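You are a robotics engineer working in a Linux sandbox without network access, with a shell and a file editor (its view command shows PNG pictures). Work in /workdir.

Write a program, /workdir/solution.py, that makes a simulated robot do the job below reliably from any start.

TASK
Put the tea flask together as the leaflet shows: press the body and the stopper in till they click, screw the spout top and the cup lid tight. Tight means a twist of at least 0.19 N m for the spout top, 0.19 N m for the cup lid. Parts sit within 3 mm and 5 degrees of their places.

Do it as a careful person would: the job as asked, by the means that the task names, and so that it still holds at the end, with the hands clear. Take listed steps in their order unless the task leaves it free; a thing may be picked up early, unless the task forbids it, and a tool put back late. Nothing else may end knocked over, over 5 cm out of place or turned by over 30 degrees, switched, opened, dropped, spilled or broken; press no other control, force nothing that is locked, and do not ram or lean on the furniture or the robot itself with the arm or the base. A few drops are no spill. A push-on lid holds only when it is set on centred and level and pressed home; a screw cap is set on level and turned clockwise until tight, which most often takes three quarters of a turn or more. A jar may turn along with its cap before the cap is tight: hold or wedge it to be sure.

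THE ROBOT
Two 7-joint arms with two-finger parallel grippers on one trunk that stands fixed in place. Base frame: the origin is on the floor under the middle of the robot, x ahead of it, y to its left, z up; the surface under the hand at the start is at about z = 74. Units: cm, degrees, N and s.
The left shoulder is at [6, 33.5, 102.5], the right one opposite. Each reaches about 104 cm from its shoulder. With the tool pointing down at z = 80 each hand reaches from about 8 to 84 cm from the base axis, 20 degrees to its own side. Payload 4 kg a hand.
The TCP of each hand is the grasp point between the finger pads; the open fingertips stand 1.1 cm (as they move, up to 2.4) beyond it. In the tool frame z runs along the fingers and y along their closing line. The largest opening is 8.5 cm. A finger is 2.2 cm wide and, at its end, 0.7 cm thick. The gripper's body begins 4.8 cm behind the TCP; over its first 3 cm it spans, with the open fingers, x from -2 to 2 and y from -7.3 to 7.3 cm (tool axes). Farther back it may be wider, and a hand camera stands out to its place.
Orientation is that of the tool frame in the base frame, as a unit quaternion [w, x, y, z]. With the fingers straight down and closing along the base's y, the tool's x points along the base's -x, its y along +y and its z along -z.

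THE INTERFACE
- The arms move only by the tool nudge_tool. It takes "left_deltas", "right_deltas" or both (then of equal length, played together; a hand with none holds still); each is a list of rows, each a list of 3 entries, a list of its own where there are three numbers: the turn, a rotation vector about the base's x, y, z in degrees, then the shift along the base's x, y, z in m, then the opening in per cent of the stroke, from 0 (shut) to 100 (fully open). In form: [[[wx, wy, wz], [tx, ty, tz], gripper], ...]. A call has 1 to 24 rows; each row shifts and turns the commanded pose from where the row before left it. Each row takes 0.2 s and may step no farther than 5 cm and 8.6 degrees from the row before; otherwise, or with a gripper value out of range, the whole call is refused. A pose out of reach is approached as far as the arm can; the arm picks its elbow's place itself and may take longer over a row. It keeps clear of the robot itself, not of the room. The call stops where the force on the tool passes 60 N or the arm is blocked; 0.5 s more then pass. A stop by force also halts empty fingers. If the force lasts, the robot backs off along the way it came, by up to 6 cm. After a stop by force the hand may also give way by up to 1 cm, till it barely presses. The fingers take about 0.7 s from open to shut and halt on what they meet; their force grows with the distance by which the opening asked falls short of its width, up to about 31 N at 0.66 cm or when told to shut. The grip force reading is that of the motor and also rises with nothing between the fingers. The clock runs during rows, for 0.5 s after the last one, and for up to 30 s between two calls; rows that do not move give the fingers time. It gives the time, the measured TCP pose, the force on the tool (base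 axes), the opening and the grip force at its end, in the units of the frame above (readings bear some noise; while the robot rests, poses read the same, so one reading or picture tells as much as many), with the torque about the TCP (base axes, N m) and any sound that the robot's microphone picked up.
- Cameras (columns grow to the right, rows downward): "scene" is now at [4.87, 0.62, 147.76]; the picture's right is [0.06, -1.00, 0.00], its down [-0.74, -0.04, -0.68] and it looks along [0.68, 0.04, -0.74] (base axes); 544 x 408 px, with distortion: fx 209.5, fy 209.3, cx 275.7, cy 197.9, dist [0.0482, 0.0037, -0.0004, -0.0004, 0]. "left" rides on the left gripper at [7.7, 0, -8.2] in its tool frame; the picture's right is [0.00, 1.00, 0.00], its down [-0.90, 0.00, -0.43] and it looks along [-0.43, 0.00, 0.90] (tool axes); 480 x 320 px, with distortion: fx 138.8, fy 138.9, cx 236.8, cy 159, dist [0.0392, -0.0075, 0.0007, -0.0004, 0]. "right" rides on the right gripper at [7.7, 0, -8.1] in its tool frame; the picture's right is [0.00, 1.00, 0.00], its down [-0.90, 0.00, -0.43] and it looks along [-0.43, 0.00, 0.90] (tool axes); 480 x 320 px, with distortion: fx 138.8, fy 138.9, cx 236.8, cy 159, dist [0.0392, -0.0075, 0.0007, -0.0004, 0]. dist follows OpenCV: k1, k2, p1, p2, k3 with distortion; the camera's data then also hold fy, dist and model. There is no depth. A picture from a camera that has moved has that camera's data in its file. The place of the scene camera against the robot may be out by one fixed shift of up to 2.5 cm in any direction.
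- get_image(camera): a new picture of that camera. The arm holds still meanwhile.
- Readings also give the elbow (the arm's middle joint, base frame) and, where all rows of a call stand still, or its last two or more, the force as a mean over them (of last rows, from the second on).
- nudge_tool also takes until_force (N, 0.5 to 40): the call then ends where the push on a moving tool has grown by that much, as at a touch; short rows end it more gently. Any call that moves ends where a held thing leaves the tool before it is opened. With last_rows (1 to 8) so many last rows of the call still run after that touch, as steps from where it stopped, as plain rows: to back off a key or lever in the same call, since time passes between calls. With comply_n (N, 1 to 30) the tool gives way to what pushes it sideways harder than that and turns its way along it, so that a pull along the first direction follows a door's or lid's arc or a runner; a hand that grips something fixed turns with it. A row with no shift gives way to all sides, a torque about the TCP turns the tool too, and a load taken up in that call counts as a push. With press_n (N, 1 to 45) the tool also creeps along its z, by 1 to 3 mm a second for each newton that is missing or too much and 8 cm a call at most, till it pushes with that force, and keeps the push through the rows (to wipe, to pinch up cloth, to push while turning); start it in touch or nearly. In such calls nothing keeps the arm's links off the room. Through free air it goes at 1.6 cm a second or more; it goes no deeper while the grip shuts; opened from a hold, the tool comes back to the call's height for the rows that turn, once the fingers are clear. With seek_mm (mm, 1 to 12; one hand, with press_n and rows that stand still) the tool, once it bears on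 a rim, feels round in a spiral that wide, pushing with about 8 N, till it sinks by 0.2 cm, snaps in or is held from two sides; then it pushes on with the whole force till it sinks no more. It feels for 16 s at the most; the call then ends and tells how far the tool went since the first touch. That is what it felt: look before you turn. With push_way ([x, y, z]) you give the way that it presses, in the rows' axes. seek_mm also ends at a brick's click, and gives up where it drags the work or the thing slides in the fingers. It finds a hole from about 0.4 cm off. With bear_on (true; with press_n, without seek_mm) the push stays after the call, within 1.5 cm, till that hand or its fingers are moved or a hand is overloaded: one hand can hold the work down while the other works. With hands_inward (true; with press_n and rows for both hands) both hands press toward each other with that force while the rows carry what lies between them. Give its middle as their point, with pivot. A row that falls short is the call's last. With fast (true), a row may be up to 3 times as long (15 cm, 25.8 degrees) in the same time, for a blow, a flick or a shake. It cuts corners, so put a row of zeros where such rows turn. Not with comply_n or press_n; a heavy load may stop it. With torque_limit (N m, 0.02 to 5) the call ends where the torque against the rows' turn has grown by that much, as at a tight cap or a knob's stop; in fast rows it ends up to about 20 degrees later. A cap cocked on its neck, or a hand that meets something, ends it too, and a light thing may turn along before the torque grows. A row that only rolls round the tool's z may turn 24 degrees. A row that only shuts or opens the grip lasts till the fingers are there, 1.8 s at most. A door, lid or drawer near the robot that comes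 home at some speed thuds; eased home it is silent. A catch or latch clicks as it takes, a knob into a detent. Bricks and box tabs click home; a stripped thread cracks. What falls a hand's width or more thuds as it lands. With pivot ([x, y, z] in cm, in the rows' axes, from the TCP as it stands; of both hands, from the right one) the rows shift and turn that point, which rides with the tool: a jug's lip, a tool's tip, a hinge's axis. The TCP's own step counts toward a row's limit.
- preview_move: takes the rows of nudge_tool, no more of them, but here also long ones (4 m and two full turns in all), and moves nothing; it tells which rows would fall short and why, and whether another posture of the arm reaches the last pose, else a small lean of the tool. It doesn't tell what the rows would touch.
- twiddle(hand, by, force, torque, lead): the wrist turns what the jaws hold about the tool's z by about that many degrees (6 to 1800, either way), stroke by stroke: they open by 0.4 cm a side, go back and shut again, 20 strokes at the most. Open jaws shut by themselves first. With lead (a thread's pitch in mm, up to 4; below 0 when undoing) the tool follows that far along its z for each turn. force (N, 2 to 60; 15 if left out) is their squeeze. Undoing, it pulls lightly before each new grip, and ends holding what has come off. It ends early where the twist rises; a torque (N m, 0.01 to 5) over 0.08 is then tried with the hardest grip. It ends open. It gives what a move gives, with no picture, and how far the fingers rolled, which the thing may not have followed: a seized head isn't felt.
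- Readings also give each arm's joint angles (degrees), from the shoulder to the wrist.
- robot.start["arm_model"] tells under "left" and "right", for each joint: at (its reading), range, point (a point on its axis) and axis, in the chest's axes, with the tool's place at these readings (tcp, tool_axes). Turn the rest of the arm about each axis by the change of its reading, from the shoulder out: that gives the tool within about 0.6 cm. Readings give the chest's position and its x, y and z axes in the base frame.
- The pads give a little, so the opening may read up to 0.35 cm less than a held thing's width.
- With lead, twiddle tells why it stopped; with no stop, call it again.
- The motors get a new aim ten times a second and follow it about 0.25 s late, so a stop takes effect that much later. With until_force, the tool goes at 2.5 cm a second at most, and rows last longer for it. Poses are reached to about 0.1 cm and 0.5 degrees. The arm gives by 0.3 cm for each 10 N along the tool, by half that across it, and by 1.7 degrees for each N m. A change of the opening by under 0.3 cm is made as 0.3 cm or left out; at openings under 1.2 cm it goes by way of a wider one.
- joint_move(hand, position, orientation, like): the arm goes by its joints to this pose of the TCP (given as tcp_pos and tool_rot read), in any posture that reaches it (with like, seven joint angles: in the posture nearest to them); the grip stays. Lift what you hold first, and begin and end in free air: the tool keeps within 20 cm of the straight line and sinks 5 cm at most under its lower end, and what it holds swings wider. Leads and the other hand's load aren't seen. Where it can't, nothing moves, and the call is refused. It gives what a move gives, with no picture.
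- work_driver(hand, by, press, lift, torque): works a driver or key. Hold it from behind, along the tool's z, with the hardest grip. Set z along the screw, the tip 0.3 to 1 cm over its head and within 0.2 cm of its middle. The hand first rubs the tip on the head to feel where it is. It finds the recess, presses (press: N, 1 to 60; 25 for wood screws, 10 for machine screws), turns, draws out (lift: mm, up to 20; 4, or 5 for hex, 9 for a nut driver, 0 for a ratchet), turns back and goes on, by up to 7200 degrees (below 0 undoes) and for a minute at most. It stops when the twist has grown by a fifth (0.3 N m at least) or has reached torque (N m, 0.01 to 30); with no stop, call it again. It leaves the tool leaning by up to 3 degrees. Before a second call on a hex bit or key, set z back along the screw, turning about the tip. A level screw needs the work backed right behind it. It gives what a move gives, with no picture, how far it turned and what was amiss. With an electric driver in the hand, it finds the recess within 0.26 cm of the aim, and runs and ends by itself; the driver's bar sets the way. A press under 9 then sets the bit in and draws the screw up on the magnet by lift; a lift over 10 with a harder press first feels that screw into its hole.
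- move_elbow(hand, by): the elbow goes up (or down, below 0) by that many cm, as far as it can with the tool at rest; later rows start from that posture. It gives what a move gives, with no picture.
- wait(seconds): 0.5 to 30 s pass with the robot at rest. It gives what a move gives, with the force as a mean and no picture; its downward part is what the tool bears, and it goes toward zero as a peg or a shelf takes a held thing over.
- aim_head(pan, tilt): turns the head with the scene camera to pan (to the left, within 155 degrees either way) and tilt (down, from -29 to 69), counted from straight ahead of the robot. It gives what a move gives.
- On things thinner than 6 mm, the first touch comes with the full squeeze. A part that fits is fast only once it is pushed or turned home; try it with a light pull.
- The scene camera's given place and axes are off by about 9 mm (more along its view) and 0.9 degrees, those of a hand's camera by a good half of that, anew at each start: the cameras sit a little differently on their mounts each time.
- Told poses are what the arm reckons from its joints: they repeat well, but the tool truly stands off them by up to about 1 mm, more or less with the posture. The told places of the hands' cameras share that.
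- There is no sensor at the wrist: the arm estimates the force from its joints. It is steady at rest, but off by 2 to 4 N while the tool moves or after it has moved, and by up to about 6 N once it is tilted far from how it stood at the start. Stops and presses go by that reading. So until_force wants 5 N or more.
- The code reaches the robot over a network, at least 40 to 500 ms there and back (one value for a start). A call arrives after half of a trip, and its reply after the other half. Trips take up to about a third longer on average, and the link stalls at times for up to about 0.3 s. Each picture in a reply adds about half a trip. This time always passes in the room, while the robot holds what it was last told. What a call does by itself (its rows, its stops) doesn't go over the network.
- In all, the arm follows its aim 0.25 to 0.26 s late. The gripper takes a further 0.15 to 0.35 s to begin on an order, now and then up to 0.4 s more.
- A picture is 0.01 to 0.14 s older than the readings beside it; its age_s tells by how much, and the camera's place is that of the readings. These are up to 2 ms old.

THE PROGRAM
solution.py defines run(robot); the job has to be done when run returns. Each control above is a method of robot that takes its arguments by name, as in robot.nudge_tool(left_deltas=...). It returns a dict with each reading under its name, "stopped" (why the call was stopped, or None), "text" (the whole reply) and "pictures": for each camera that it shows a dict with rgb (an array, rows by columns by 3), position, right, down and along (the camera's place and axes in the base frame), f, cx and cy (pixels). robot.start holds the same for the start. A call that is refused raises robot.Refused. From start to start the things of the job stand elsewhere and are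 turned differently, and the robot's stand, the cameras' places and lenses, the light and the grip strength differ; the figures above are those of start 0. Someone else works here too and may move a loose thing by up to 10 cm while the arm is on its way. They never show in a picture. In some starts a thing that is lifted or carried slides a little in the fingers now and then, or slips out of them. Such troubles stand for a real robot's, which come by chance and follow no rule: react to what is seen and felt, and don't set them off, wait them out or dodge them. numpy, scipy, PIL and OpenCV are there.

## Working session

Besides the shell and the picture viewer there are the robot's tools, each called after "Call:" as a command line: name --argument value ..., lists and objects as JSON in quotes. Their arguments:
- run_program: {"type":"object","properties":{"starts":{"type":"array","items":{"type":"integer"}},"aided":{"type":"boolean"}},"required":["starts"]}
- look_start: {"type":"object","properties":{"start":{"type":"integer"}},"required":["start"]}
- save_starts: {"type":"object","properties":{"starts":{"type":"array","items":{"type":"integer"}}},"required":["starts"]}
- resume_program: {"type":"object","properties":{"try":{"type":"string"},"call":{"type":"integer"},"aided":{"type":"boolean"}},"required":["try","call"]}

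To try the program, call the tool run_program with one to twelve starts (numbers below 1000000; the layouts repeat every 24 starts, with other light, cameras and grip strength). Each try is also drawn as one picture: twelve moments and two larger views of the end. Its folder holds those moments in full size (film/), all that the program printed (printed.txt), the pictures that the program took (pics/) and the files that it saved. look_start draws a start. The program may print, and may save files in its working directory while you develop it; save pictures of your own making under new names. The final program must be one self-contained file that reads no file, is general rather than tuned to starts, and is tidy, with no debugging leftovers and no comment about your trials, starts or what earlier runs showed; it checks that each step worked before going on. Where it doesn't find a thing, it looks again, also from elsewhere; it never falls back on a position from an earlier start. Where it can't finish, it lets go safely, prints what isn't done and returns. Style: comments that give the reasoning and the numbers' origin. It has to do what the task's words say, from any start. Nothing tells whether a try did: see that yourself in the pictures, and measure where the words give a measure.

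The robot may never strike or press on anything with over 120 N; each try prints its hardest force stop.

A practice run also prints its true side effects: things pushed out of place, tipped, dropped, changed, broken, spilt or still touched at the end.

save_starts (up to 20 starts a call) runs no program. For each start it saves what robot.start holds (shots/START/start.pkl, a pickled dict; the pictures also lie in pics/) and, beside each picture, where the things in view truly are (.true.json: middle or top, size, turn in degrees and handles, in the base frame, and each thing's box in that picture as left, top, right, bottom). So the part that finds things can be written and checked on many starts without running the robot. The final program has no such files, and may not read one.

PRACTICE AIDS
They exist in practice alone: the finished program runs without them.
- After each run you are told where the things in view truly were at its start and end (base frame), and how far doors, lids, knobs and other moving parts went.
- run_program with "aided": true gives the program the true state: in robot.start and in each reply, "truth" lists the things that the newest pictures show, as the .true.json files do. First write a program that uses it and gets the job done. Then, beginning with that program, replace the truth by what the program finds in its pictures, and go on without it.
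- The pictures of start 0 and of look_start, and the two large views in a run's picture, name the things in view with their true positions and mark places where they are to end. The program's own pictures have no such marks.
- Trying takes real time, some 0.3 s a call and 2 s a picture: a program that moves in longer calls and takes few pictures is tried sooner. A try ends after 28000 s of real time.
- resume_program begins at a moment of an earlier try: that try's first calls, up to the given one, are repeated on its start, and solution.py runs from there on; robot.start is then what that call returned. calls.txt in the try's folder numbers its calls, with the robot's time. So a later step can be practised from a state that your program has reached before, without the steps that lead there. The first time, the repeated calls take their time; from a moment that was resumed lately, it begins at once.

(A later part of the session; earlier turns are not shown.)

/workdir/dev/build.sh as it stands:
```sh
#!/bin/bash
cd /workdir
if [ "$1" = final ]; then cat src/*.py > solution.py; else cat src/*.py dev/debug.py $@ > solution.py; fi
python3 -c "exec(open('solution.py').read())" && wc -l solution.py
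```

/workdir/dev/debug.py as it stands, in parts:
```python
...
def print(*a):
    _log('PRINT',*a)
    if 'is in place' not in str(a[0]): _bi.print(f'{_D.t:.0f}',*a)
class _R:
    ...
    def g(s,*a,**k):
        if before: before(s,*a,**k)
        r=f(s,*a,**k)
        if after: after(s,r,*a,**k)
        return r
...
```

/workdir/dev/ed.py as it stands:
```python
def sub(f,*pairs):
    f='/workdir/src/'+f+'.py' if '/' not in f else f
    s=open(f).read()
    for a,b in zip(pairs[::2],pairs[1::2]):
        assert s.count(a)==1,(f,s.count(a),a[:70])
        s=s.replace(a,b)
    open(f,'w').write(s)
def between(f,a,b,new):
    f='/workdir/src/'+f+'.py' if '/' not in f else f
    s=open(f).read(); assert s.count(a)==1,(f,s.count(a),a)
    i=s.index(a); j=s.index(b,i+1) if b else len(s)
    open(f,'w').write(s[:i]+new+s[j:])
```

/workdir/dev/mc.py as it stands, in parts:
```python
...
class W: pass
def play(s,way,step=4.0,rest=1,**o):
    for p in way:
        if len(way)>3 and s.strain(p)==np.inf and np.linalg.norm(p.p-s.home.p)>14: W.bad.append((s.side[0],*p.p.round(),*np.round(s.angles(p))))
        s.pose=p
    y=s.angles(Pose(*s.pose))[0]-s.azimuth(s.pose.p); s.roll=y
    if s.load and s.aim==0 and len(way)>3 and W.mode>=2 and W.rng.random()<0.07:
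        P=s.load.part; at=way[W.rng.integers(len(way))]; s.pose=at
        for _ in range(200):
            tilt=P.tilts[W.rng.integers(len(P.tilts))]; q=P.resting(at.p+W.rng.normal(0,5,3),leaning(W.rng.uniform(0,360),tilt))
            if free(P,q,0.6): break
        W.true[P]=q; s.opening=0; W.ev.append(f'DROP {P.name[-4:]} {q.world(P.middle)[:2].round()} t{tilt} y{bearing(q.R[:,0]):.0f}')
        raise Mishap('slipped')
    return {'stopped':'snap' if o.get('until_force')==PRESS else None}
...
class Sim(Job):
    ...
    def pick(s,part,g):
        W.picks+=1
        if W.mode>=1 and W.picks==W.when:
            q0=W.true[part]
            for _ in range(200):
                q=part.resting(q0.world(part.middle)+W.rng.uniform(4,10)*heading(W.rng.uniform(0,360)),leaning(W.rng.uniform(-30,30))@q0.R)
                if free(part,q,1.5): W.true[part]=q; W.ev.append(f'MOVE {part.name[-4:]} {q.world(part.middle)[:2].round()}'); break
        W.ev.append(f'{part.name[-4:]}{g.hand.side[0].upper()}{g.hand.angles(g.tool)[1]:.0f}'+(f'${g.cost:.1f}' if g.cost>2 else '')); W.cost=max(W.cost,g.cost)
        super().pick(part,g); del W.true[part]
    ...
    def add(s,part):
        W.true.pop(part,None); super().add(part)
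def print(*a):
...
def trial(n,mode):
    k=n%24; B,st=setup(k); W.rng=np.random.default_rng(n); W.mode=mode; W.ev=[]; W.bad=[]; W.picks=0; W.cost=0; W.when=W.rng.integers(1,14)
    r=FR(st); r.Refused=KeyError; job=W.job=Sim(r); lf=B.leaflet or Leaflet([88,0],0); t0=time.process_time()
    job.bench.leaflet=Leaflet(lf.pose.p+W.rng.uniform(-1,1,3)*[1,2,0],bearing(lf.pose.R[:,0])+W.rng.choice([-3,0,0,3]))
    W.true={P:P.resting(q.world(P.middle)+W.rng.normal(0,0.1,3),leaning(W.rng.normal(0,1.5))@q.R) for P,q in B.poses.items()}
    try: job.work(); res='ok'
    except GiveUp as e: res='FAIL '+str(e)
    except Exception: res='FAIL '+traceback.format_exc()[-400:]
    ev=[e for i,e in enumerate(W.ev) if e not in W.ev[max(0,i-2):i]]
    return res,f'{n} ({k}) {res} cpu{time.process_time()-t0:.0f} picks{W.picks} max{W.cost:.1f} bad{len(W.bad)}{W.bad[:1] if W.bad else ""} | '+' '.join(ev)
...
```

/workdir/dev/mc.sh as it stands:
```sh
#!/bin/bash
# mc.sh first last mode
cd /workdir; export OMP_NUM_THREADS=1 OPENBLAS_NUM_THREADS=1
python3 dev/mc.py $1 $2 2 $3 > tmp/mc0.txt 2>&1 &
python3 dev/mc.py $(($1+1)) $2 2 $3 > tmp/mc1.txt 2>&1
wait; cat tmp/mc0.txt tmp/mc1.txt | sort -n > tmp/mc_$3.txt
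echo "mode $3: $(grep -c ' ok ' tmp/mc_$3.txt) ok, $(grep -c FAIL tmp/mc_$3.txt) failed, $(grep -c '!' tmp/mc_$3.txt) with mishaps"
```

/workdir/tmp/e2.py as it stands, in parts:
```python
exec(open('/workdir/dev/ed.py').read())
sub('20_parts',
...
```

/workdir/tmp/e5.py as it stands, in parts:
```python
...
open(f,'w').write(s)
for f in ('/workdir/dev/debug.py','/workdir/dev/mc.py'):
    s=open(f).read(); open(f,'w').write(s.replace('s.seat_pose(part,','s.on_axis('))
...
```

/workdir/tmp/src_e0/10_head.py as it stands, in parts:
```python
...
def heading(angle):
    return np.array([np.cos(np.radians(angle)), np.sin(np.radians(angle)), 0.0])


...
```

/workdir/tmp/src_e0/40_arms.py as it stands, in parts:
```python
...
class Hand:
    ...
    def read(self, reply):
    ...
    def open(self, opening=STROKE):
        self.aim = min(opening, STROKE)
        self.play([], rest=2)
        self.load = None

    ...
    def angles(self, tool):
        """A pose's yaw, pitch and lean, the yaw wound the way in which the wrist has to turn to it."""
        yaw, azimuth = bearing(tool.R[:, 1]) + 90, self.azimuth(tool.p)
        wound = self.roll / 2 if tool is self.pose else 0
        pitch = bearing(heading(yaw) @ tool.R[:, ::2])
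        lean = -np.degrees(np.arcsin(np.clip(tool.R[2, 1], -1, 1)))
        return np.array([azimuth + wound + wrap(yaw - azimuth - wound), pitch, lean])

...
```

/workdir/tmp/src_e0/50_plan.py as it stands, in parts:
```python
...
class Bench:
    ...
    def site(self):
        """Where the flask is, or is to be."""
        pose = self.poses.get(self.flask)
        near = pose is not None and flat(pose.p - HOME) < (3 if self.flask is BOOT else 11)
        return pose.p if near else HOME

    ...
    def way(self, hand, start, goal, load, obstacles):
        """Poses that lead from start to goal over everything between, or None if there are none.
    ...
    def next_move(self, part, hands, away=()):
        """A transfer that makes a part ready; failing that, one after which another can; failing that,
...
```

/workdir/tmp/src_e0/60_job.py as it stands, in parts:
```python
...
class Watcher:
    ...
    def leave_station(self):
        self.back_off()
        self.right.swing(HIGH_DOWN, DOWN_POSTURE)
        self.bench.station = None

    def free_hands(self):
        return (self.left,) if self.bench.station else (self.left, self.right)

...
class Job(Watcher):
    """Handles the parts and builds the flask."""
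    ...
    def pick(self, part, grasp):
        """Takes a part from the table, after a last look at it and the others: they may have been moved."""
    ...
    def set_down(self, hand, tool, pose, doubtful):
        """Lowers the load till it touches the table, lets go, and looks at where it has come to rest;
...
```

```bash
cd /workdir; cat /tmp/bash_jobs.1000/0f2b56124b36/stdout /tmp/bash_jobs.1000/0f2b56124b36/stderr; cat tmp/p1.py | head -30
```

```text
mode 2: 189 ok, 3 failed, 0 with mishaps
2 (2) FAIL no hand can get at the cork sleeve cpu5 picks15 max2.0 bad0 | sketR15>62,14  lidR0>40,6 pperR0>57,-6  lidR-0>42,25 bootR15>43,-5 DROP boot [ 49. -10.] t180 y43 bootR-30>46,-9t90 bootR-30>43,-5 bodyL-38>64,25 bodyL-0 DROP body [61. 26.] t180 y-65 bodyL-45>67,23t90 DROP body [62. 24.] t0 y53 MOVE body [57. 26.] bodyL0 ringL-15>66,36 eeveL0 DROP eeve [36. -2.] t90 y74  lidR0>46,12
11 (11) FAIL no hand can get at the carry ring cpu5 picks9 max2.3 bad0 | ringR25>45,8 DROP ring [79. -2.] t0 y-109 MOVE  lid [ 73. -32.]  lidR-0 pperR0>52,7  lidR15>42,7  lidR0>57,-11 bootL0>43,-5 bodyL0>69,22t90 bodyL-0>69,22t90 bodyL-30$2.3>64,26
46 (22) FAIL no hand can get at the spout top cpu41 picks20 max1.6 bad0 | eeveL0>45,7 ringR-0>56,14 sketR0>45,18  topR0>66,-0 pperR-0>62,8  lidR-15>51,26 MOVE boot [52. -5.] bootL0 bootL0>43,-5 bodyL-38>64,26 bodyL0 DROP body [41. -5.] t0 y134 bodyL0>56,1 bodyL0 eeveL0 DROP eeve [35. -4.] t90 y150 eeveL15>53,0t90 eeveL-30>63,26 eeveL0 ringL0 sketL0  lidL0  topL0 DROP  top [46.  4.] t147 y104
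exec(open('/workdir/dev/vt.py').read())
import time
class FR:
    def __init__(s,st): s.start=st
def setup(k):
    st=pickle.load(open(f'shots/{k}/start.pkl','rb')); r=FR(st)
    L,Rr=Hand(r,'left'),Hand(r,'right'); B=Bench(L,Rr)
    for t in json.load(open(f'shots/{k}/pics/000_scene.true.json'))['things']:
        if t['name'] in NM:
            P=NM[t['name']]; p=truepose(t); B.poses[P]=P.resting(p.world(P.middle),p.R)
    if os.path.exists(f'tmp/lf{k}.pkl'): B.leaflet=Leaflet(*pickle.load(open(f'tmp/lf{k}.pkl','rb')))
    return B,st
if __name__=='__main__' and len(sys.argv)>1 and sys.argv[1]=='lf':
    for k in range(24):
        B,st=setup(k); pic=Picture('scene',st['pictures']['scene'],[]); pic.survey_table(None,1); lf=Leaflet.find(pic)
        names=[t['name'] for t in json.load(open(f'shots/{k}/pics/000_scene.true.json'))['things'] if t['name'] not in NM]
        print(k,len(B.poses),None if lf is None else (lf.pose.p[:2].round(),round(bearing(lf.pose.R[:,0]))),names[:3])
        if lf: pickle.dump((lf.pose.p,bearing(lf.pose.R[:,0])),open(f'tmp/lf{k}.pkl','wb'))
```

```bash
cd /workdir; cat > tmp/e3.py <<'EOF'
exec(open('/workdir/dev/ed.py').read())
sub('/workdir/dev/mc.py',
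"        W.picks+=1\n","        W.picks+=1\n        if part not in W.true: W.true[part]=s.bench.poses[part]\n",
"        W.true.pop(part,None); super().add(part)","        W.true.pop(part,None); W.true.pop(s.bench.flask,None); super().add(part)",
"W.rng.random()<0.07:","W.rng.random()<(0.07 if W.mode==2 else 0.25*(W.job.bench.station is not None and W.drops<2)):",
"s.pose=at\n","s.pose=at; W.drops+=1\n        if W.mode==3: at=s.pose=way[-1]\n",
"W.ev=[];","W.ev=[]; W.drops=0;")
EOF
python3 tmp/e3.py; for n in 2 46; do python3 dev/mc.py $n $((n+1)) 1 2 | cut -c1-700; done; timeout 550 dev/mc.sh 0 96 3; grep 'FAIL\|lask' tmp/mc_3.txt | sed 's/|.*DROP/ DROP/' | cut -c1-300
```

```text
2 (2) ok cpu7 picks25 max2.0 bad0 | sketR15>62,14  lidR0>40,6 pperR0>57,-6  lidR-0>42,25 bootR15>43,-5 DROP boot [ 49. -10.] t180 y43 bootR-30>46,-9t90 bootR-30>43,-5 bodyL-38>64,25 bodyL-0 DROP body [61. 26.] t180 y-65 bodyL-45>67,23t90 DROP body [62. 24.] t0 y53 MOVE body [57. 26.] bodyL0 ringL-15>66,36 eeveL0 DROP eeve [36. -2.] t90 y74  lidR0>46,12 laskL0>44,-17 eeveR-30>52,30 laskL0>43,-5 eeveL-0 ringL0 sketL0  lidL0  topL-0 pperL0  lidL0
46 (22) ok cpu39 picks26 max1.7 bad0 | eeveL0>45,7 ringR-0>56,14 sketR0>45,18  topR0>66,-0 pperR-0>62,8  lidR-15>51,26 MOVE boot [52. -5.] bootL0 bootL0>43,-5 bodyL-38>64,26 bodyL0 DROP body [41. -5.] t0 y134 bodyL0>56,1 bodyL0 eeveL0 DROP eeve [35. -4.] t90 y150 eeveL15>53,0t90 eeveL-30>63,26 eeveL0 ringL0 sketL0  lidL0  topL0 DROP  top [46.  4.] t147 y104 laskL0>44,-14  topL-30>42,-2t90  topR-30>44,-0  topL0 pperL0  lidL0
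mode 3: 96 ok, 0 failed, 0 with mishaps
4 (4) ok cpu4 picks22 max1.4 bad0  DROP pper [33. -7.] t0 y-121 pperL-30>40,6 pperL0  lidL0
13 (13) ok cpu9 picks20 max2.1 bad0  DROP  top [39.  2.] t147 y53 laskL0>44,-16  topL-30>41,-3t90  topR-30>45,-2  topL-0 pperL-0  lidL0
31 (7) ok cpu56 picks18 max1.1 bad1[('r', (28.0), (-24.0), (89.0), (-19.0), (2.0), (-0.0))]  DROP  top [35.  2.] t147 y104 pperL-0>52,10 laskL0>50,-8  topL-30>41,3t90  topR-30>39,1  topL0 pperL0  lidL0
47 (23) ok cpu5 picks22 max2.5 bad5[('r', (34.0), (-18.0), (95.0), (78.0), (19.0), (-0.0))]  DROP  lid [38. -8.] t180 y75  lidL-38>42,2t90  lidL-30>52,10  lidL0
49 (1) ok cpu5 picks21 max2.3 bad0  DROP ring [35. -1.] t0 y65 laskL0>47,-12 ringL0 sketL0  lidL0  topL-0 pperL-0  lidL0
71 (23) ok cpu28 picks22 max2.6 bad0  DROP  top [43.  2.] t147 y137 laskL0>44,-16  topL-30>41,-3t90  topR-30>44,-2  topL0 pperL0  lidL0
85 (13) ok cpu5 picks18 max1.3 bad0  DROP eeve [36. -7.] t90 y-78 MOVE lask [ 50. -12.] laskR0 eeveL-30>58,36 eeveL0 ringL0 sketL0  lidL0  topL-0 pperL0  lidL0
```

```bash
cd /workdir; cat > dev/exp14.py <<'EOF'


# test: the half-built flask is made to give way twice, as if a part lay beside it
_so=Job.set_out; _X={}
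def _set_out(s):
    B=s.bench
    if 'todo' not in _X:
        k=int(abs(s.robot.start['left_tcp_pos'][0])*100)+int(s.robot.start['pictures']['scene']['f']*10); _X['rng']=rng=np.random.default_rng(k)
        _X['todo']={int(rng.integers(2,6)),int(rng.integers(6,9))}
    if len(s.built) in _X['todo']:
        _X['todo'].discard(len(s.built))
        if B.station: s.leave_station()
        point=B.site+5*heading(_X['rng'].uniform(0,360))
        move=B.next_move(B.flask,s.free_hands(),[point])
        print('  shift',len(s.built),B.site[:2].round(),move and (move[0].hand.side,round(move[0].hand.angles(move[0].tool)[1]),move[1][1].p[:2].round()))
        if move:
            g,(tool,pose)=move; s.pick(B.flask,g); s.set_down(g.hand,tool,pose,False); return True
    return _so(s)
Job.set_out=_set_out
_run2=run
def run(robot): _X.clear(); _run2(robot)
EOF
dev/build.sh dev/exp14.py
```

```text
2133 solution.py
```

Call:
run_program --starts '[4100,4101,4102,4103,4104,4105]' --aided true

```text
start 4100: the program ran to its end; ended at 1004 s after 412 calls; force stops 0; side effects: none; picture: runs/043_start4100/film.png
truly, at the start (base frame, cm): flask boot middle [60.3, -8.7, 74.8], turned 91.0 degrees; cork sleeve middle [68.8, 14.3, 76.4], turned 28.0 degrees; carry ring middle [56.3, 24.5, 74.4], turned -5.0 degrees; tea basket middle [52.4, -22.0, 77.0], turned 159.0 degrees; strainer lid middle [40.9, 2.8, 75.0], turned 129.0 degrees; flask body middle [70.3, 31.4, 76.6], turned -85.0 degrees; spout top middle [56.4, -0.3, 76.8], turned -77.0 degrees; stopper middle [59.8, -27.8, 75.0], turned -63.0 degrees; cup lid middle [73.9, -8.6, 76.4], turned -48.0 degrees
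truly, at the end (base frame, cm): flask boot middle [43.1, -5.1, 74.8], turned 156.0 degrees; cork sleeve middle [43.1, -5.1, 78.0], turned 59.0 degrees; carry ring middle [44.5, -4.4, 84.7], turned 29.0 degrees; flask body middle [43.1, -5.1, 80.7], turned -103.0 degrees; spout top middle [43.1, -5.1, 88.0], turned -46.0 degrees; stopper middle [43.1, -5.1, 91.0], turned -52.0 degrees; cup lid middle [43.1, -5.1, 90.4], turned 0.0 degrees
386   shift 2 [43. -5.] ('left', 0, array([68., 36.]))
762   shift 7 [43. -5.] ('left', 0, array([ 54., -10.]))
1004 the flask is together
cpu 49 pics 97 calls 412

start 4101: the program ran to its end; ended at 1090 s after 434 calls; force stops 0; side effects: none; picture: runs/043_start4101/film.png
truly, at the start (base frame, cm): flask boot middle [61.7, -16.6, 74.8], turned 167.0 degrees; cork sleeve middle [49.6, -2.4, 76.4], turned -106.0 degrees; carry ring middle [57.3, 26.3, 74.4], turned 104.0 degrees; tea basket middle [70.0, -18.3, 77.0], turned -68.0 degrees; strainer lid middle [62.1, -29.3, 75.0], turned 99.0 degrees; flask body middle [63.8, 4.6, 76.6], turned 156.0 degrees; spout top middle [34.3, -19.5, 76.8], turned -177.0 degrees; stopper middle [49.7, -20.5, 75.0], turned 82.0 degrees; cup lid middle [61.7, -6.9, 76.4], turned 114.0 degrees
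truly, at the end (base frame, cm): flask boot middle [43.1, -5.2, 74.8], turned 123.0 degrees; cork sleeve middle [43.1, -5.2, 78.0], turned -91.0 degrees; carry ring middle [41.8, -4.4, 84.6], turned 154.0 degrees; flask body middle [43.1, -5.2, 80.6], turned 131.0 degrees; spout top middle [43.1, -5.2, 87.9], turned -69.0 degrees; stopper middle [43.1, -5.2, 90.9], turned 63.0 degrees; cup lid middle [43.1, -5.2, 90.3], turned 142.0 degrees
161 the stopper seems to have been moved
482   shift 3 [43. -5.] ('left', 0, array([68., 36.]))
735   shift 6 [43. -5.] ('left', 0, array([ 44., -17.]))
1090 the flask is together
cpu 53 pics 103 calls 434

start 4102: the program ran to its end; ended at 1256 s after 476 calls; force stops 0; side effects: none; picture: runs/043_start4102/film.png
truly, at the start (base frame, cm): flask boot middle [55.3, 1.2, 74.8], turned -14.0 degrees; cork sleeve middle [46.7, -15.0, 76.4], turned -112.0 degrees; carry ring middle [73.6, -15.1, 74.4], turned -10.0 degrees; tea basket middle [56.5, -24.9, 77.0], turned 31.0 degrees; strainer lid middle [55.9, -12.8, 75.0], turned 82.0 degrees; flask body middle [68.5, 14.3, 76.6], turned 106.0 degrees; spout top middle [64.6, -26.7, 76.8], turned -101.0 degrees; stopper middle [64.3, -42.1, 75.0], turned 13.0 degrees; cup lid middle [51.1, -49.1, 76.4], turned -95.0 degrees
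truly, at the end (base frame, cm): flask boot middle [43.1, -4.9, 74.8], turned -58.0 degrees; cork sleeve middle [43.2, -4.9, 78.0], turned -86.0 degrees; carry ring middle [44.6, -5.4, 84.6], turned -17.0 degrees; flask body middle [43.2, -5.0, 80.6], turned 146.0 degrees; spout top middle [43.2, -5.0, 87.9], turned -49.0 degrees; stopper middle [43.2, -5.0, 90.9], turned 18.0 degrees; cup lid middle [43.2, -5.0, 90.3], turned -71.0 degrees
159 the cork sleeve isn't where it was
692   shift 4 [43. -6.] ('left', 0, array([50., 28.]))
1008   shift 7 [43. -5.] ('left', 0, array([60., 10.]))
1256 the flask is together
cpu 62 pics 117 calls 476

start 4103: the program ran to its end; ended at 1160 s after 475 calls; force stops 0; side effects: none; picture: runs/043_start4103/film.png
truly, at the start (base frame, cm): flask boot middle [51.8, 3.1, 74.8], turned -88.0 degrees; cork sleeve middle [70.8, -2.7, 76.4], turned -85.0 degrees; carry ring middle [62.9, 9.9, 74.4], turned -177.0 degrees; tea basket middle [58.9, -6.4, 77.0], turned -126.0 degrees; strainer lid middle [77.5, -14.6, 75.0], turned -11.0 degrees; flask body middle [78.1, 15.6, 76.6], turned 180.0 degrees; spout top middle [67.6, -22.8, 76.8], turned -52.0 degrees; stopper middle [52.5, -9.8, 75.0], turned -8.0 degrees; cup lid middle [53.6, -22.7, 76.4], turned 11.0 degrees
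truly, at the end (base frame, cm): flask boot middle [53.0, -0.7, 74.8], turned -101.0 degrees; cork sleeve middle [53.0, -0.7, 78.0], turned -99.0 degrees; carry ring middle [51.5, -0.9, 84.6], turned -169.0 degrees; flask body middle [53.0, -0.7, 80.6], turned -79.0 degrees; spout top middle [53.0, -0.7, 87.9], turned 11.0 degrees; stopper middle [53.0, -0.7, 90.9], turned -41.0 degrees; cup lid middle [53.0, -0.7, 90.3], turned 64.0 degrees
631   shift 4 [43. -5.] ('left', 0, array([65., 19.]))
978   shift 8 [43. -5.] ('left', 0, array([53., -0.]))
1159 the flask is together
cpu 60 pics 108 calls 475

start 4104: the program ran to its end; ended at 1053 s after 427 calls; force stops 0; side effects: none; picture: runs/043_start4104/film.png
truly, at the start (base frame, cm): flask boot middle [60.9, 18.6, 74.8], turned 133.0 degrees; cork sleeve middle [70.4, 35.5, 76.4], turned -98.0 degrees; carry ring middle [57.8, -7.0, 74.4], turned 99.0 degrees; tea basket middle [74.3, 4.9, 77.0], turned 33.0 degrees; strainer lid middle [77.6, -30.8, 75.0], turned -120.0 degrees; flask body middle [85.2, 19.8, 76.6], turned -137.0 degrees; spout top middle [71.1, 14.8, 76.8], turned -123.0 degrees; stopper middle [79.1, -14.0, 75.0], turned 16.0 degrees; cup lid middle [70.0, -12.5, 76.4], turned 89.0 degrees
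truly, at the end (base frame, cm): flask boot middle [44.1, -15.3, 74.8], turned 129.0 degrees; cork sleeve middle [44.1, -15.3, 78.0], turned -110.0 degrees; carry ring middle [42.6, -14.8, 84.6], turned 158.0 degrees; flask body middle [44.1, -15.3, 80.6], turned -65.0 degrees; spout top middle [44.1, -15.3, 87.9], turned -116.0 degrees; stopper middle [44.1, -15.3, 90.9], turned 65.0 degrees; cup lid middle [44.1, -15.3, 90.3], turned 134.0 degrees
462   shift 2 [43. -5.] ('left', 0, array([ 50., -18.]))
832   shift 7 [43. -5.] ('left', 0, array([ 44., -16.]))
1053 the flask is together
cpu 50 pics 100 calls 427

start 4105: the program ran to its end; ended at 1140 s after 469 calls; force stops 0; side effects: none; picture: runs/043_start4105/film.png
truly, at the start (base frame, cm): flask boot middle [65.0, -23.2, 74.8], turned -161.0 degrees; cork sleeve middle [70.7, -10.1, 76.4], turned 114.0 degrees; carry ring middle [43.3, -5.7, 74.4], turned 65.0 degrees; tea basket middle [48.6, -31.4, 77.0], turned -174.0 degrees; strainer lid middle [62.1, -4.9, 75.0], turned -141.0 degrees; flask body middle [63.6, 13.8, 76.6], turned -61.0 degrees; spout top middle [69.2, -34.3, 76.8], turned 71.0 degrees; stopper middle [61.6, -12.8, 75.0], turned -107.0 degrees; cup lid middle [57.5, -32.3, 76.4], turned 107.0 degrees; leaflet middle [92.2, -8.4, 87.3], turned -90.0 degrees
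truly, at the end (base frame, cm): flask boot middle [42.8, -5.2, 74.8], turned -139.0 degrees; cork sleeve middle [42.9, -5.2, 78.0], turned 162.0 degrees; carry ring middle [44.3, -5.1, 84.6], turned 4.0 degrees; flask body middle [42.8, -5.2, 80.6], turned -64.0 degrees; spout top middle [42.8, -5.2, 87.9], turned 141.0 degrees; stopper middle [42.8, -5.2, 90.9], turned -82.0 degrees; cup lid middle [42.8, -5.2, 90.3], turned 164.0 degrees
340 the body slipped out of the fingers
633   shift 5 [43. -5.] ('left', 0, array([53., 16.]))
932   shift 8 [43. -5.] ('left', 0, array([46., 14.]))
1140 the flask is together
cpu 63 pics 111 calls 469
```

```bash
cd /workdir; python3 - <<'EOF'
import pickle
for r in ('4100','4101'):
    D=pickle.load(open(f'runs/043_start{r}/pics.pkl','rb')); last=None
    for d in D:
        t=d['truth']; 
        if 'body' in t and 'boot' in t:
            v=(t['boot']['centre'],t['body']['centre'],t['body'].get('foot_top_z'))
            if v!=last: print(r,d['n'],v); last=v
EOF
grep -n 'snap\|heard' runs/043_start4100/log.txt | cut -c1-220
```

```text
4100 1 ([60.3, -8.7, 74.8], [70.3, 31.4, 76.6], [74.0, 79.2])
4100 31 ([43.0, -5.1, 74.8], [70.3, 31.4, 76.6], [74.0, 79.2])
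4100 34 ([43.0, -5.1, 74.8], [66.1, 32.5, 80.2], [74.0, 86.4])
4100 37 ([43.0, -5.1, 74.8], [37.2, -5.1, 83.1], [76.9, 89.3])
4100 38 ([43.0, -5.1, 74.8], [43.1, -5.1, 83.1], [76.9, 89.3])
4100 39 ([43.0, -5.1, 74.8], [43.0, -5.1, 82.0], [75.8, 88.2])
4100 40 ([43.1, -5.2, 74.8], [43.1, -5.2, 80.6], [74.4, 86.8])
4100 43 ([67.8, 35.5, 74.8], [67.8, 35.5, 80.6], [74.4, 86.8])
4100 46 ([42.9, -4.9, 74.8], [42.9, -4.9, 80.6], [74.4, 86.8])
4100 77 ([42.9, -4.8, 74.8], [42.9, -4.8, 80.6], [74.4, 86.8])
4100 80 ([54.3, -9.3, 74.8], [54.3, -9.3, 80.6], [74.4, 86.8])
4100 83 ([43.0, -4.9, 74.8], [43.0, -4.9, 80.6], [74.4, 86.8])
4100 90 ([43.0, -5.0, 74.8], [43.0, -5.0, 80.7], [74.5, 87.0])
4100 91 ([43.0, -5.0, 74.8], [43.1, -5.0, 80.7], [74.5, 87.0])
4100 96 ([43.1, -5.1, 74.8], [43.1, -5.1, 80.7], [74.5, 86.9])
4101 1 ([61.7, -16.6, 74.8], [63.8, 4.6, 76.6], [74.0, 79.2])
4101 37 ([43.1, -5.0, 74.8], [63.8, 4.6, 76.6], [74.0, 79.2])
4101 40 ([43.1, -5.0, 74.8], [61.8, 3.9, 80.2], [74.0, 86.4])
4101 43 ([43.1, -5.0, 74.8], [37.0, -5.0, 83.1], [76.9, 89.3])
4101 44 ([43.1, -5.0, 74.8], [42.9, -5.0, 83.0], [76.8, 89.3])
4101 45 ([43.1, -5.0, 74.8], [43.1, -5.1, 82.1], [75.9, 88.3])
4101 46 ([43.1, -5.1, 74.8], [43.1, -5.1, 80.6], [74.4, 86.8])
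4101 55 ([67.9, 35.4, 74.8], [67.9, 35.4, 80.6], [74.4, 86.8])
4101 58 ([43.1, -5.0, 74.8], [43.1, -5.0, 80.6], [74.4, 86.8])
4101 66 ([43.1, -5.1, 74.8], [43.1, -5.1, 80.6], [74.4, 86.8])
4101 68 ([43.1, -5.0, 74.8], [43.1, -5.0, 80.6], [74.4, 86.8])
4101 78 ([43.1, -5.1, 74.8], [43.1, -5.1, 80.6], [74.4, 86.8])
4101 80 ([44.2, -17.0, 74.8], [44.2, -17.0, 80.6], [74.4, 86.8])
4101 83 ([43.1, -4.9, 74.8], [43.1, -4.9, 80.6], [74.4, 86.8])
4101 90 ([43.1, -5.0, 74.8], [43.1, -5.0, 80.6], [74.4, 86.8])
4101 96 ([43.1, -5.1, 74.8], [43.1, -5.1, 80.6], [74.4, 86.8])
4101 102 ([43.1, -5.2, 74.8], [43.1, -5.2, 80.6], [74.4, 86.8])
280: 351.6 c152    . nudge l 20 {'until_force': 35.0} [43.4, -5.29, 82.86] F [-5.4, 7.1, 35.6] w 5.12 q [55, 44, 16, 85, -14, 53, -35]  ['heard: snap']
830: 885.7 c377    . nudge l 20 {'until_force': 35.0} [43.17, -5.1, 93.26] F [-0.8, -0.7, 5.3] w 2.4 q [47, 35, 3, 79, -2, 66, -44] stopped in row 19 (left hand): the force on the tool changed by as much as was asked; th
```

View /workdir/runs/043_start4100/film.png

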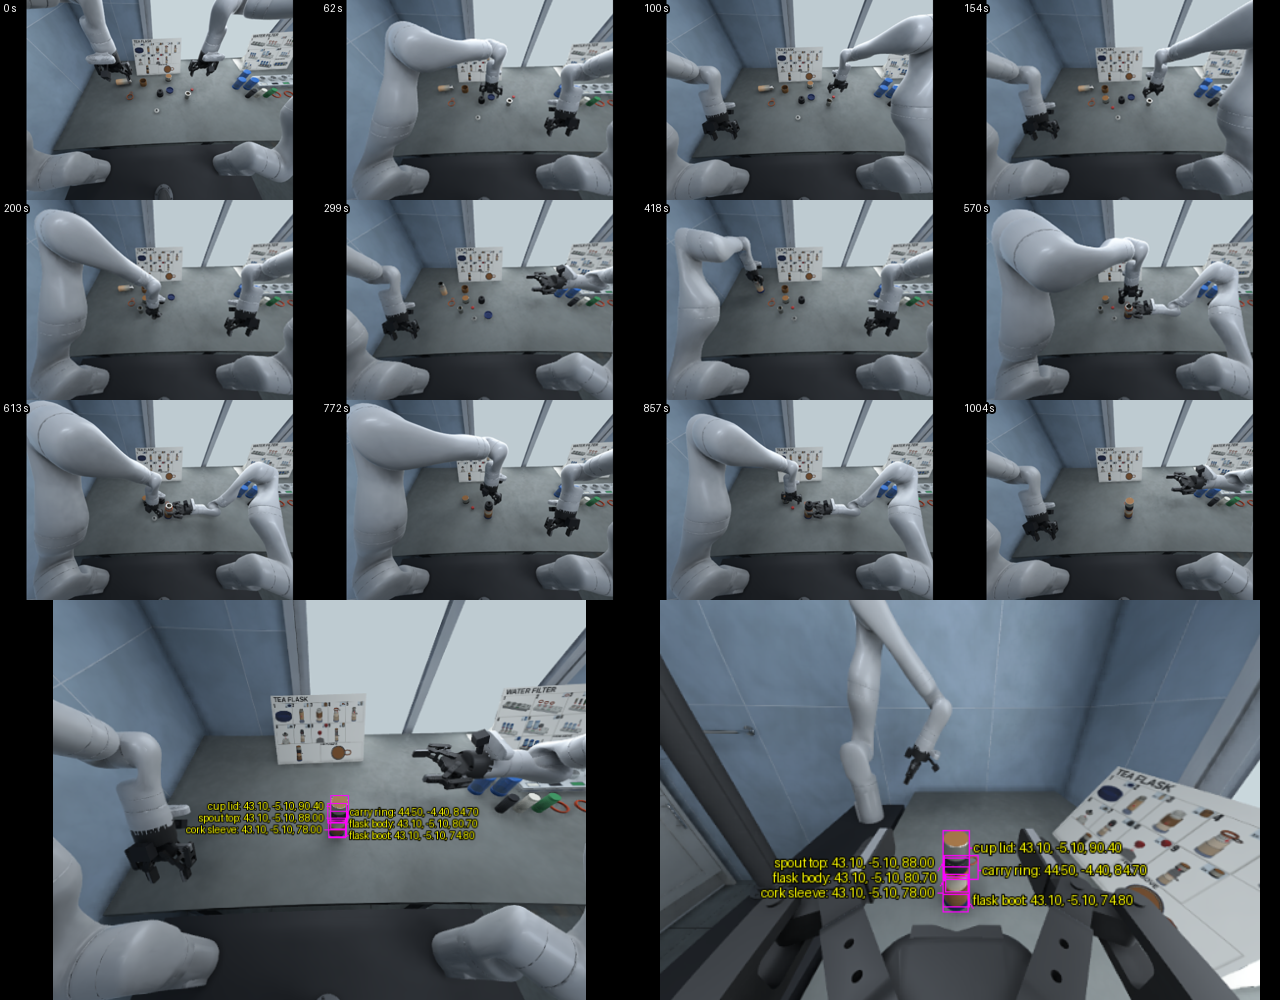

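```bash
cd /workdir; sed -n 812,842p runs/043_start4100/log.txt | cut -c1-260; ls runs/043_start4100 runs/041_start4010; python3 - <<'EOF'
import pickle
D=pickle.load(open('runs/043_start4100/pics.pkl','rb'))
for d in D[86:]:
    print(d['n'],d['cam'],{k[-4:]:(t['centre'][2],t['foot_top_z'],t['tilt']) for k,t in d['truth'].items() if k in('boot','body','cork sleeve','spout top','stopper')})
EOF
```

```text
 873.3 c371   pic 88 right call 371
 873.3 c371       fit side_picture flask [-0.08 -0.02  0.01] tilt 0.0 m 0.69 s 0.58
 873.3 c371       fit sight_load stopper [0.01 0.02 0.06] tilt 0.25 m 0.82 s 0.59
 873.3 c371       fit sight_load stopper [0.03 0.04 0.11] tilt 1.5 m 0.22 s 0.68
 873.3 c371       fit sight_load stopper [0.11 0.04 0.09] tilt 4.13 m 0.2 s 0.63
 873.3 c371       fit sight_load stopper [-0.1   0.01  0.09] tilt 6.23 m 0.24 s 0.6
 873.3 c371   load True [ 0.08 -0.    3.32] pitch -0.11 at [43.18 -4.96 92.04] err[0.18 0.03 0.04] tilt0
 875.4 c372    . nudge l 5 {'until_force': 10.0} [43.09, -4.97, 94.41] F [-2.2, -0.2, 0.1] w 2.4 q [47, 35, 3, 77, -2, 68, -44]  
 875.4 c373   pic 89 right call 373
 875.4 c373       fit side_picture flask [-0.08 -0.02  0.01] tilt 0.0 m 0.69 s 0.58
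 875.4 c373       fit sight_load stopper [-0.01  0.05 -0.02] tilt 0.28 m 0.87 s 0.59
 875.4 c373       fit sight_load stopper [-0.01  0.04  0.18] tilt 0.47 m 0.37 s 0.49
 875.4 c373       fit sight_load stopper [0.12 0.06 0.03] tilt 7.99 m 0.27 s 0.65
 875.4 c373       fit sight_load stopper [-0.15 -0.02  0.03] tilt 6.91 m 0.28 s 0.57
 875.4 c373   load True [ 0.07 -0.    3.33] pitch -0.11 at [43.15 -4.96 91.08] err[0.15 0.03 0.08] tilt0
 879.1 c374    . nudge l 13 {'until_force': 6.0} [43.09, -4.94, 93.43] F [-1.7, 1.5, 1.5] w 2.4 q [47, 35, 3, 78, -2, 67, -44]  
 880.3 c375    . nudge l 3 {'until_force': 6.0} [43.11, -4.96, 93.36] F [-2.6, 1.6, 4.7] w 2.4 q [47, 35, 3, 78, -2, 67, -44]  
 881.3 c376    . nudge l 2  [43.11, -4.95, 93.37] F [-2.2, 1.1, 2.0] w 2.4 q [47, 35, 3, 78, -2, 67, -44]  
 885.7 c377    . nudge l 20 {'until_force': 35.0} [43.17, -5.1, 93.26] F [-0.8, -0.7, 5.3] w 2.4 q [47, 35, 3, 79, -2, 66, -44] stopped in row 19 (left hand): the force on the tool changed by as much as was asked; the commanded pose now lies on the row's line,
 887.3 c378    . nudge l 2  [43.07, -4.91, 93.09] F [0.4, -0.8, 1.1] w 3.84 q [47, 35, 3, 78, -2, 66, -44]  
 888.5 c379    . nudge l 3  [43.08, -4.92, 94.65] F [-0.5, -0.7, 0.9] w 3.84 q [47, 34, 3, 77, -2, 69, -44]  
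 890.1 c380    . nudge l 5  [43.1, -4.95, 101.66] F [1.1, -0.6, -0.5] w 3.84 q [47, 32, 3, 68, -2, 80, -44]  
 890.1 c380   LOSE stopper [43.18 -4.93 74.  ] [43.1 -5.1 91. ]
 890.1 c381   pic 90 right call 381
 890.1 c381       fit side_picture flask [-0.04 -0.17  0.09] tilt 0.0 m 0.7 s 0.56
 890.1 c381       fit find_on_flask stopper [-0.   -0.02 -0.02] tilt 0.16 m 0.61 s 0.53
 890.1 c381       like find_on_flask stopper 0.63
 890.1 c381       fit find_on_flask stopper [ 0.05 -0.08 -0.06] tilt 2.17 m 0.18 s 0.76
 890.1 c381       like find_on_flask stopper 0.33
 890.1 c381       fit find_on_flask stopper [ 0.06 -0.01 -0.03] tilt 1.18 m 0.11 s 0.82
 890.1 c381       like find_on_flask stopper 0.24
runs/041_start4010:
calls.txt
film
film.png
pics
printed.txt
solution.py

runs/043_start4100:
calls.txt
film
film.png
log.txt
pics
pics.pkl
printed.txt
solution.py
87 left {'boot': (74.8, [74.0, 75.6], 0), 'eeve': (78.0, [75.6, 80.4], 0), 'body': (80.6, [74.4, 86.8], 0), ' top': (87.9, [85.1, 90.7], 0), 'pper': (93.0, [92.0, 94.0], 0)}
88 right {'boot': (74.8, [74.0, 75.6], 0), 'eeve': (78.0, [75.6, 80.4], 0), 'body': (80.6, [74.4, 86.8], 0), ' top': (87.9, [85.1, 90.7], 0), 'pper': (93.0, [92.0, 94.0], 0)}
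89 right {'boot': (74.8, [74.0, 75.6], 0), 'eeve': (78.0, [75.6, 80.4], 0), 'body': (80.6, [74.4, 86.8], 0), ' top': (87.9, [85.1, 90.7], 0), 'pper': (92.0, [91.0, 93.0], 0)}
90 right {'boot': (74.8, [74.0, 75.6], 0), 'eeve': (78.0, [75.6, 80.4], 0), 'body': (80.7, [74.5, 87.0], 1), ' top': (88.0, [85.1, 90.8], 1), 'pper': (91.0, [90.0, 92.0], 1)}
91 scene {'boot': (74.8, [74.0, 75.6], 0), 'eeve': (78.0, [75.6, 80.4], 0), 'body': (80.7, [74.5, 87.0], 1), ' top': (88.0, [85.1, 90.8], 1), 'pper': (91.0, [90.0, 92.0], 1)}
92 left {'boot': (74.8, [74.0, 75.6], 0), 'eeve': (78.0, [75.6, 80.4], 0), 'body': (80.7, [74.5, 87.0], 1), ' top': (88.0, [85.1, 90.8], 1), 'pper': (91.0, [90.0, 92.0], 1)}
93 left {'boot': (74.8, [74.0, 75.6], 0), 'eeve': (78.0, [75.6, 80.4], 0), 'body': (80.7, [74.5, 87.0], 1), ' top': (88.0, [85.1, 90.8], 1), 'pper': (91.0, [90.0, 92.0], 1)}
94 right {'boot': (74.8, [74.0, 75.6], 0), 'eeve': (78.0, [75.6, 80.4], 0), 'body': (80.7, [74.5, 87.0], 1), ' top': (88.0, [85.1, 90.8], 1), 'pper': (91.0, [90.0, 92.0], 1)}
95 right {'boot': (74.8, [74.0, 75.6], 0), 'eeve': (78.0, [75.6, 80.4], 0), 'body': (80.7, [74.5, 87.0], 1), ' top': (88.0, [85.1, 90.8], 1), 'pper': (91.0, [90.0, 92.0], 1)}
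96 right {'boot': (74.8, [74.0, 75.6], 0), 'eeve': (78.0, [75.6, 80.4], 0), 'body': (80.7, [74.5, 86.9], 0), ' top': (88.0, [85.2, 90.8], 0), 'pper': (91.0, [90.0, 92.0], 0)}
97 scene {'boot': (74.8, [74.0, 75.6], 0), 'eeve': (78.0, [75.6, 80.4], 0), 'body': (80.7, [74.5, 86.9], 0), ' top': (88.0, [85.2, 90.8], 0), 'pper': (91.0, [90.0, 92.0], 0)}
```

```bash
cd /workdir; python3 - <<'EOF'
import pickle,glob,collections
n=0
for r in sorted(glob.glob('runs/*/pics.pkl')):
    try: D=pickle.load(open(r,'rb'))
    except Exception as e: continue
    if not D or 'truth' not in D[0]: continue
    seq=[]
    for d in D:
        t=d['truth']
        if 'body' in t and 'boot' in t:
            a,b=t['boot'],t['body']
            if abs(a['centre'][0]-b['centre'][0])+abs(a['centre'][1]-b['centre'][1])<0.6 and b['centre'][2]<81.2:
                v=(a['centre'][2],a['tilt'],b['centre'][2],b['tilt'])
                if not seq or seq[-1][1]!=v: seq.append((d['n'],v))
    if seq:
        n+=1
        if len(seq)>1 or seq[0][1]!=(74.8,0,80.6,0): print(r[5:-9],len(D),seq)
print(n)
EOF
sed -n 830p runs/043_start4100/log.txt | cut -c200-600;  grep -h "until_force': 35" runs/043_start410[1-3]/log.txt | cut -c1-140
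```

```text
019_start2 78 [(38, (74.8, 0, 80.6, 0)), (56, (74.8, 1, 80.6, 1)), (57, (74.8, 1, 80.7, 1)), (58, (74.8, 0, 80.6, 0))]
019_start4 110 [(33, (74.8, 0, 80.6, 0)), (40, (74.8, 1, 80.6, 1)), (44, (74.8, 0, 80.6, 1)), (46, (74.8, 0, 80.6, 0)), (97, (74.8, 1, 80.6, 1)), (99, (74.8, 1, 80.7, 1)), (100, (74.8, 0, 80.6, 0)), (107, (74.8, 1, 80.6, 1)), (110, (74.8, 0, 80.6, 0))]
023_start0 102 [(63, (74.8, 0, 80.6, 0)), (96, (74.8, 0, 80.6, 1)), (101, (74.8, 0, 80.6, 0))]
023_start15 81 [(35, (74.8, 0, 80.6, 0)), (75, (74.8, 0, 80.6, 1)), (76, (74.8, 0, 80.6, 0))]
023_start16 86 [(38, (74.8, 0, 80.6, 0)), (73, (74.8, 1, 80.6, 1)), (74, (74.8, 0, 80.6, 0))]
023_start21 76 [(38, (74.8, 0, 80.6, 0)), (75, (74.8, 0, 80.6, 1)), (76, (74.8, 0, 80.6, 0))]
023_start22 82 [(42, (74.8, 0, 80.6, 0)), (76, (74.8, 0, 80.6, 1)), (78, (74.8, 0, 80.6, 0))]
023_start23 85 [(38, (74.8, 0, 80.6, 0)), (79, (74.8, 0, 80.6, 1)), (84, (74.8, 0, 80.6, 0))]
024_start33 74 [(37, (74.8, 0, 80.6, 0)), (68, (74.8, 0, 80.6, 1)), (73, (74.8, 0, 80.6, 0))]
024_start35 74 [(34, (74.8, 0, 80.6, 0)), (65, (74.8, 0, 80.6, 1)), (69, (74.8, 0, 80.6, 0))]
025_start29 70 [(32, (74.8, 0, 80.6, 0)), (64, (74.8, 0, 80.6, 1)), (66, (74.8, 0, 80.6, 0))]
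025_start37 75 [(34, (74.8, 0, 80.6, 0)), (69, (74.8, 0, 80.6, 1)), (74, (74.8, 0, 80.6, 0))]
025_start43 70 [(32, (74.8, 0, 80.6, 0)), (64, (74.8, 0, 80.7, 1)), (69, (74.8, 0, 80.7, 0))]
025_start46 79 [(39, (74.8, 0, 80.6, 0)), (73, (74.8, 0, 80.6, 1)), (78, (74.8, 0, 80.6, 0))]
027_start1018 74 [(37, (74.8, 0, 80.6, 0)), (68, (74.8, 0, 80.6, 1)), (69, (74.8, 0, 80.6, 0))]
033_start2061 85 [(40, (74.8, 0, 80.6, 0)), (78, (74.8, 0, 80.6, 1)), (79, (74.8, 0, 80.6, 0))]
033_start2086 144 [(86, (74.8, 0, 80.6, 0)), (137, (74.8, 0, 80.6, 1)), (143, (74.8, 0, 80.6, 0))]
033_start2094 93 [(48, (74.8, 0, 80.6, 0)), (86, (74.8, 0, 80.6, 1)), (92, (74.8, 0, 80.6, 0))]
043_start4100 97 [(40, (74.8, 0, 80.6, 0)), (90, (74.8, 0, 80.7, 1)), (96, (74.8, 0, 80.7, 0))]
043_start4101 103 [(46, (74.8, 0, 80.6, 0)), (96, (74.8, 0, 80.6, 1)), (98, (74.8, 0, 80.6, 0))]
043_start4102 117 [(59, (74.8, 0, 80.6, 0)), (110, (74.8, 0, 80.6, 1)), (116, (74.8, 0, 80.6, 0))]
59
 as was asked; the commanded pose now lies on the row's line, as far along as the tool got ['heard: snap, pop']
 414.3 c169    . nudge l 20 {'until_force': 35.0} [43.42, -5.17, 82.9] F [-4.5, 6.0, 36.1] w 5.17 q [43, 43, -4, 86, 3, 51, -48]  ['heard: s
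 970.1 c399    . nudge l 20 {'until_force': 35.0} [43.12, -5.2, 92.93] F [-1.7, 0.4, 1.8] w 2.35 q [46, 35, 1, 80, 0, 64, -46] stopped in ro
 564.3 c214    . nudge l 20 {'until_force': 35.0} [43.23, -5.43, 82.97] F [-4.2, 5.5, 34.5] w 5.19 q [44, 43, -4, 86, 4, 51, -49]  ['heard: 
1137.9 c444    . nudge l 20 {'until_force': 35.0} [43.18, -5.06, 93.01] F [-0.4, -0.8, 0.3] w 2.3 q [47, 35, 2, 80, -1, 65, -45] stopped in 
 507.9 c218    . nudge l 20 {'until_force': 35.0} [43.3, -5.14, 82.94] F [-3.6, 2.0, 31.8] w 5.09 q [39, 44, -12, 86, 11, 52, -55]  ['heard:
 948.3 c409    . nudge l 20 {'until_force': 35.0} [43.17, -5.13, 93.0] F [-0.3, -1.0, 3.7] w 2.33 q [45, 35, -2, 79, 1, 65, -46] stopped in 
```

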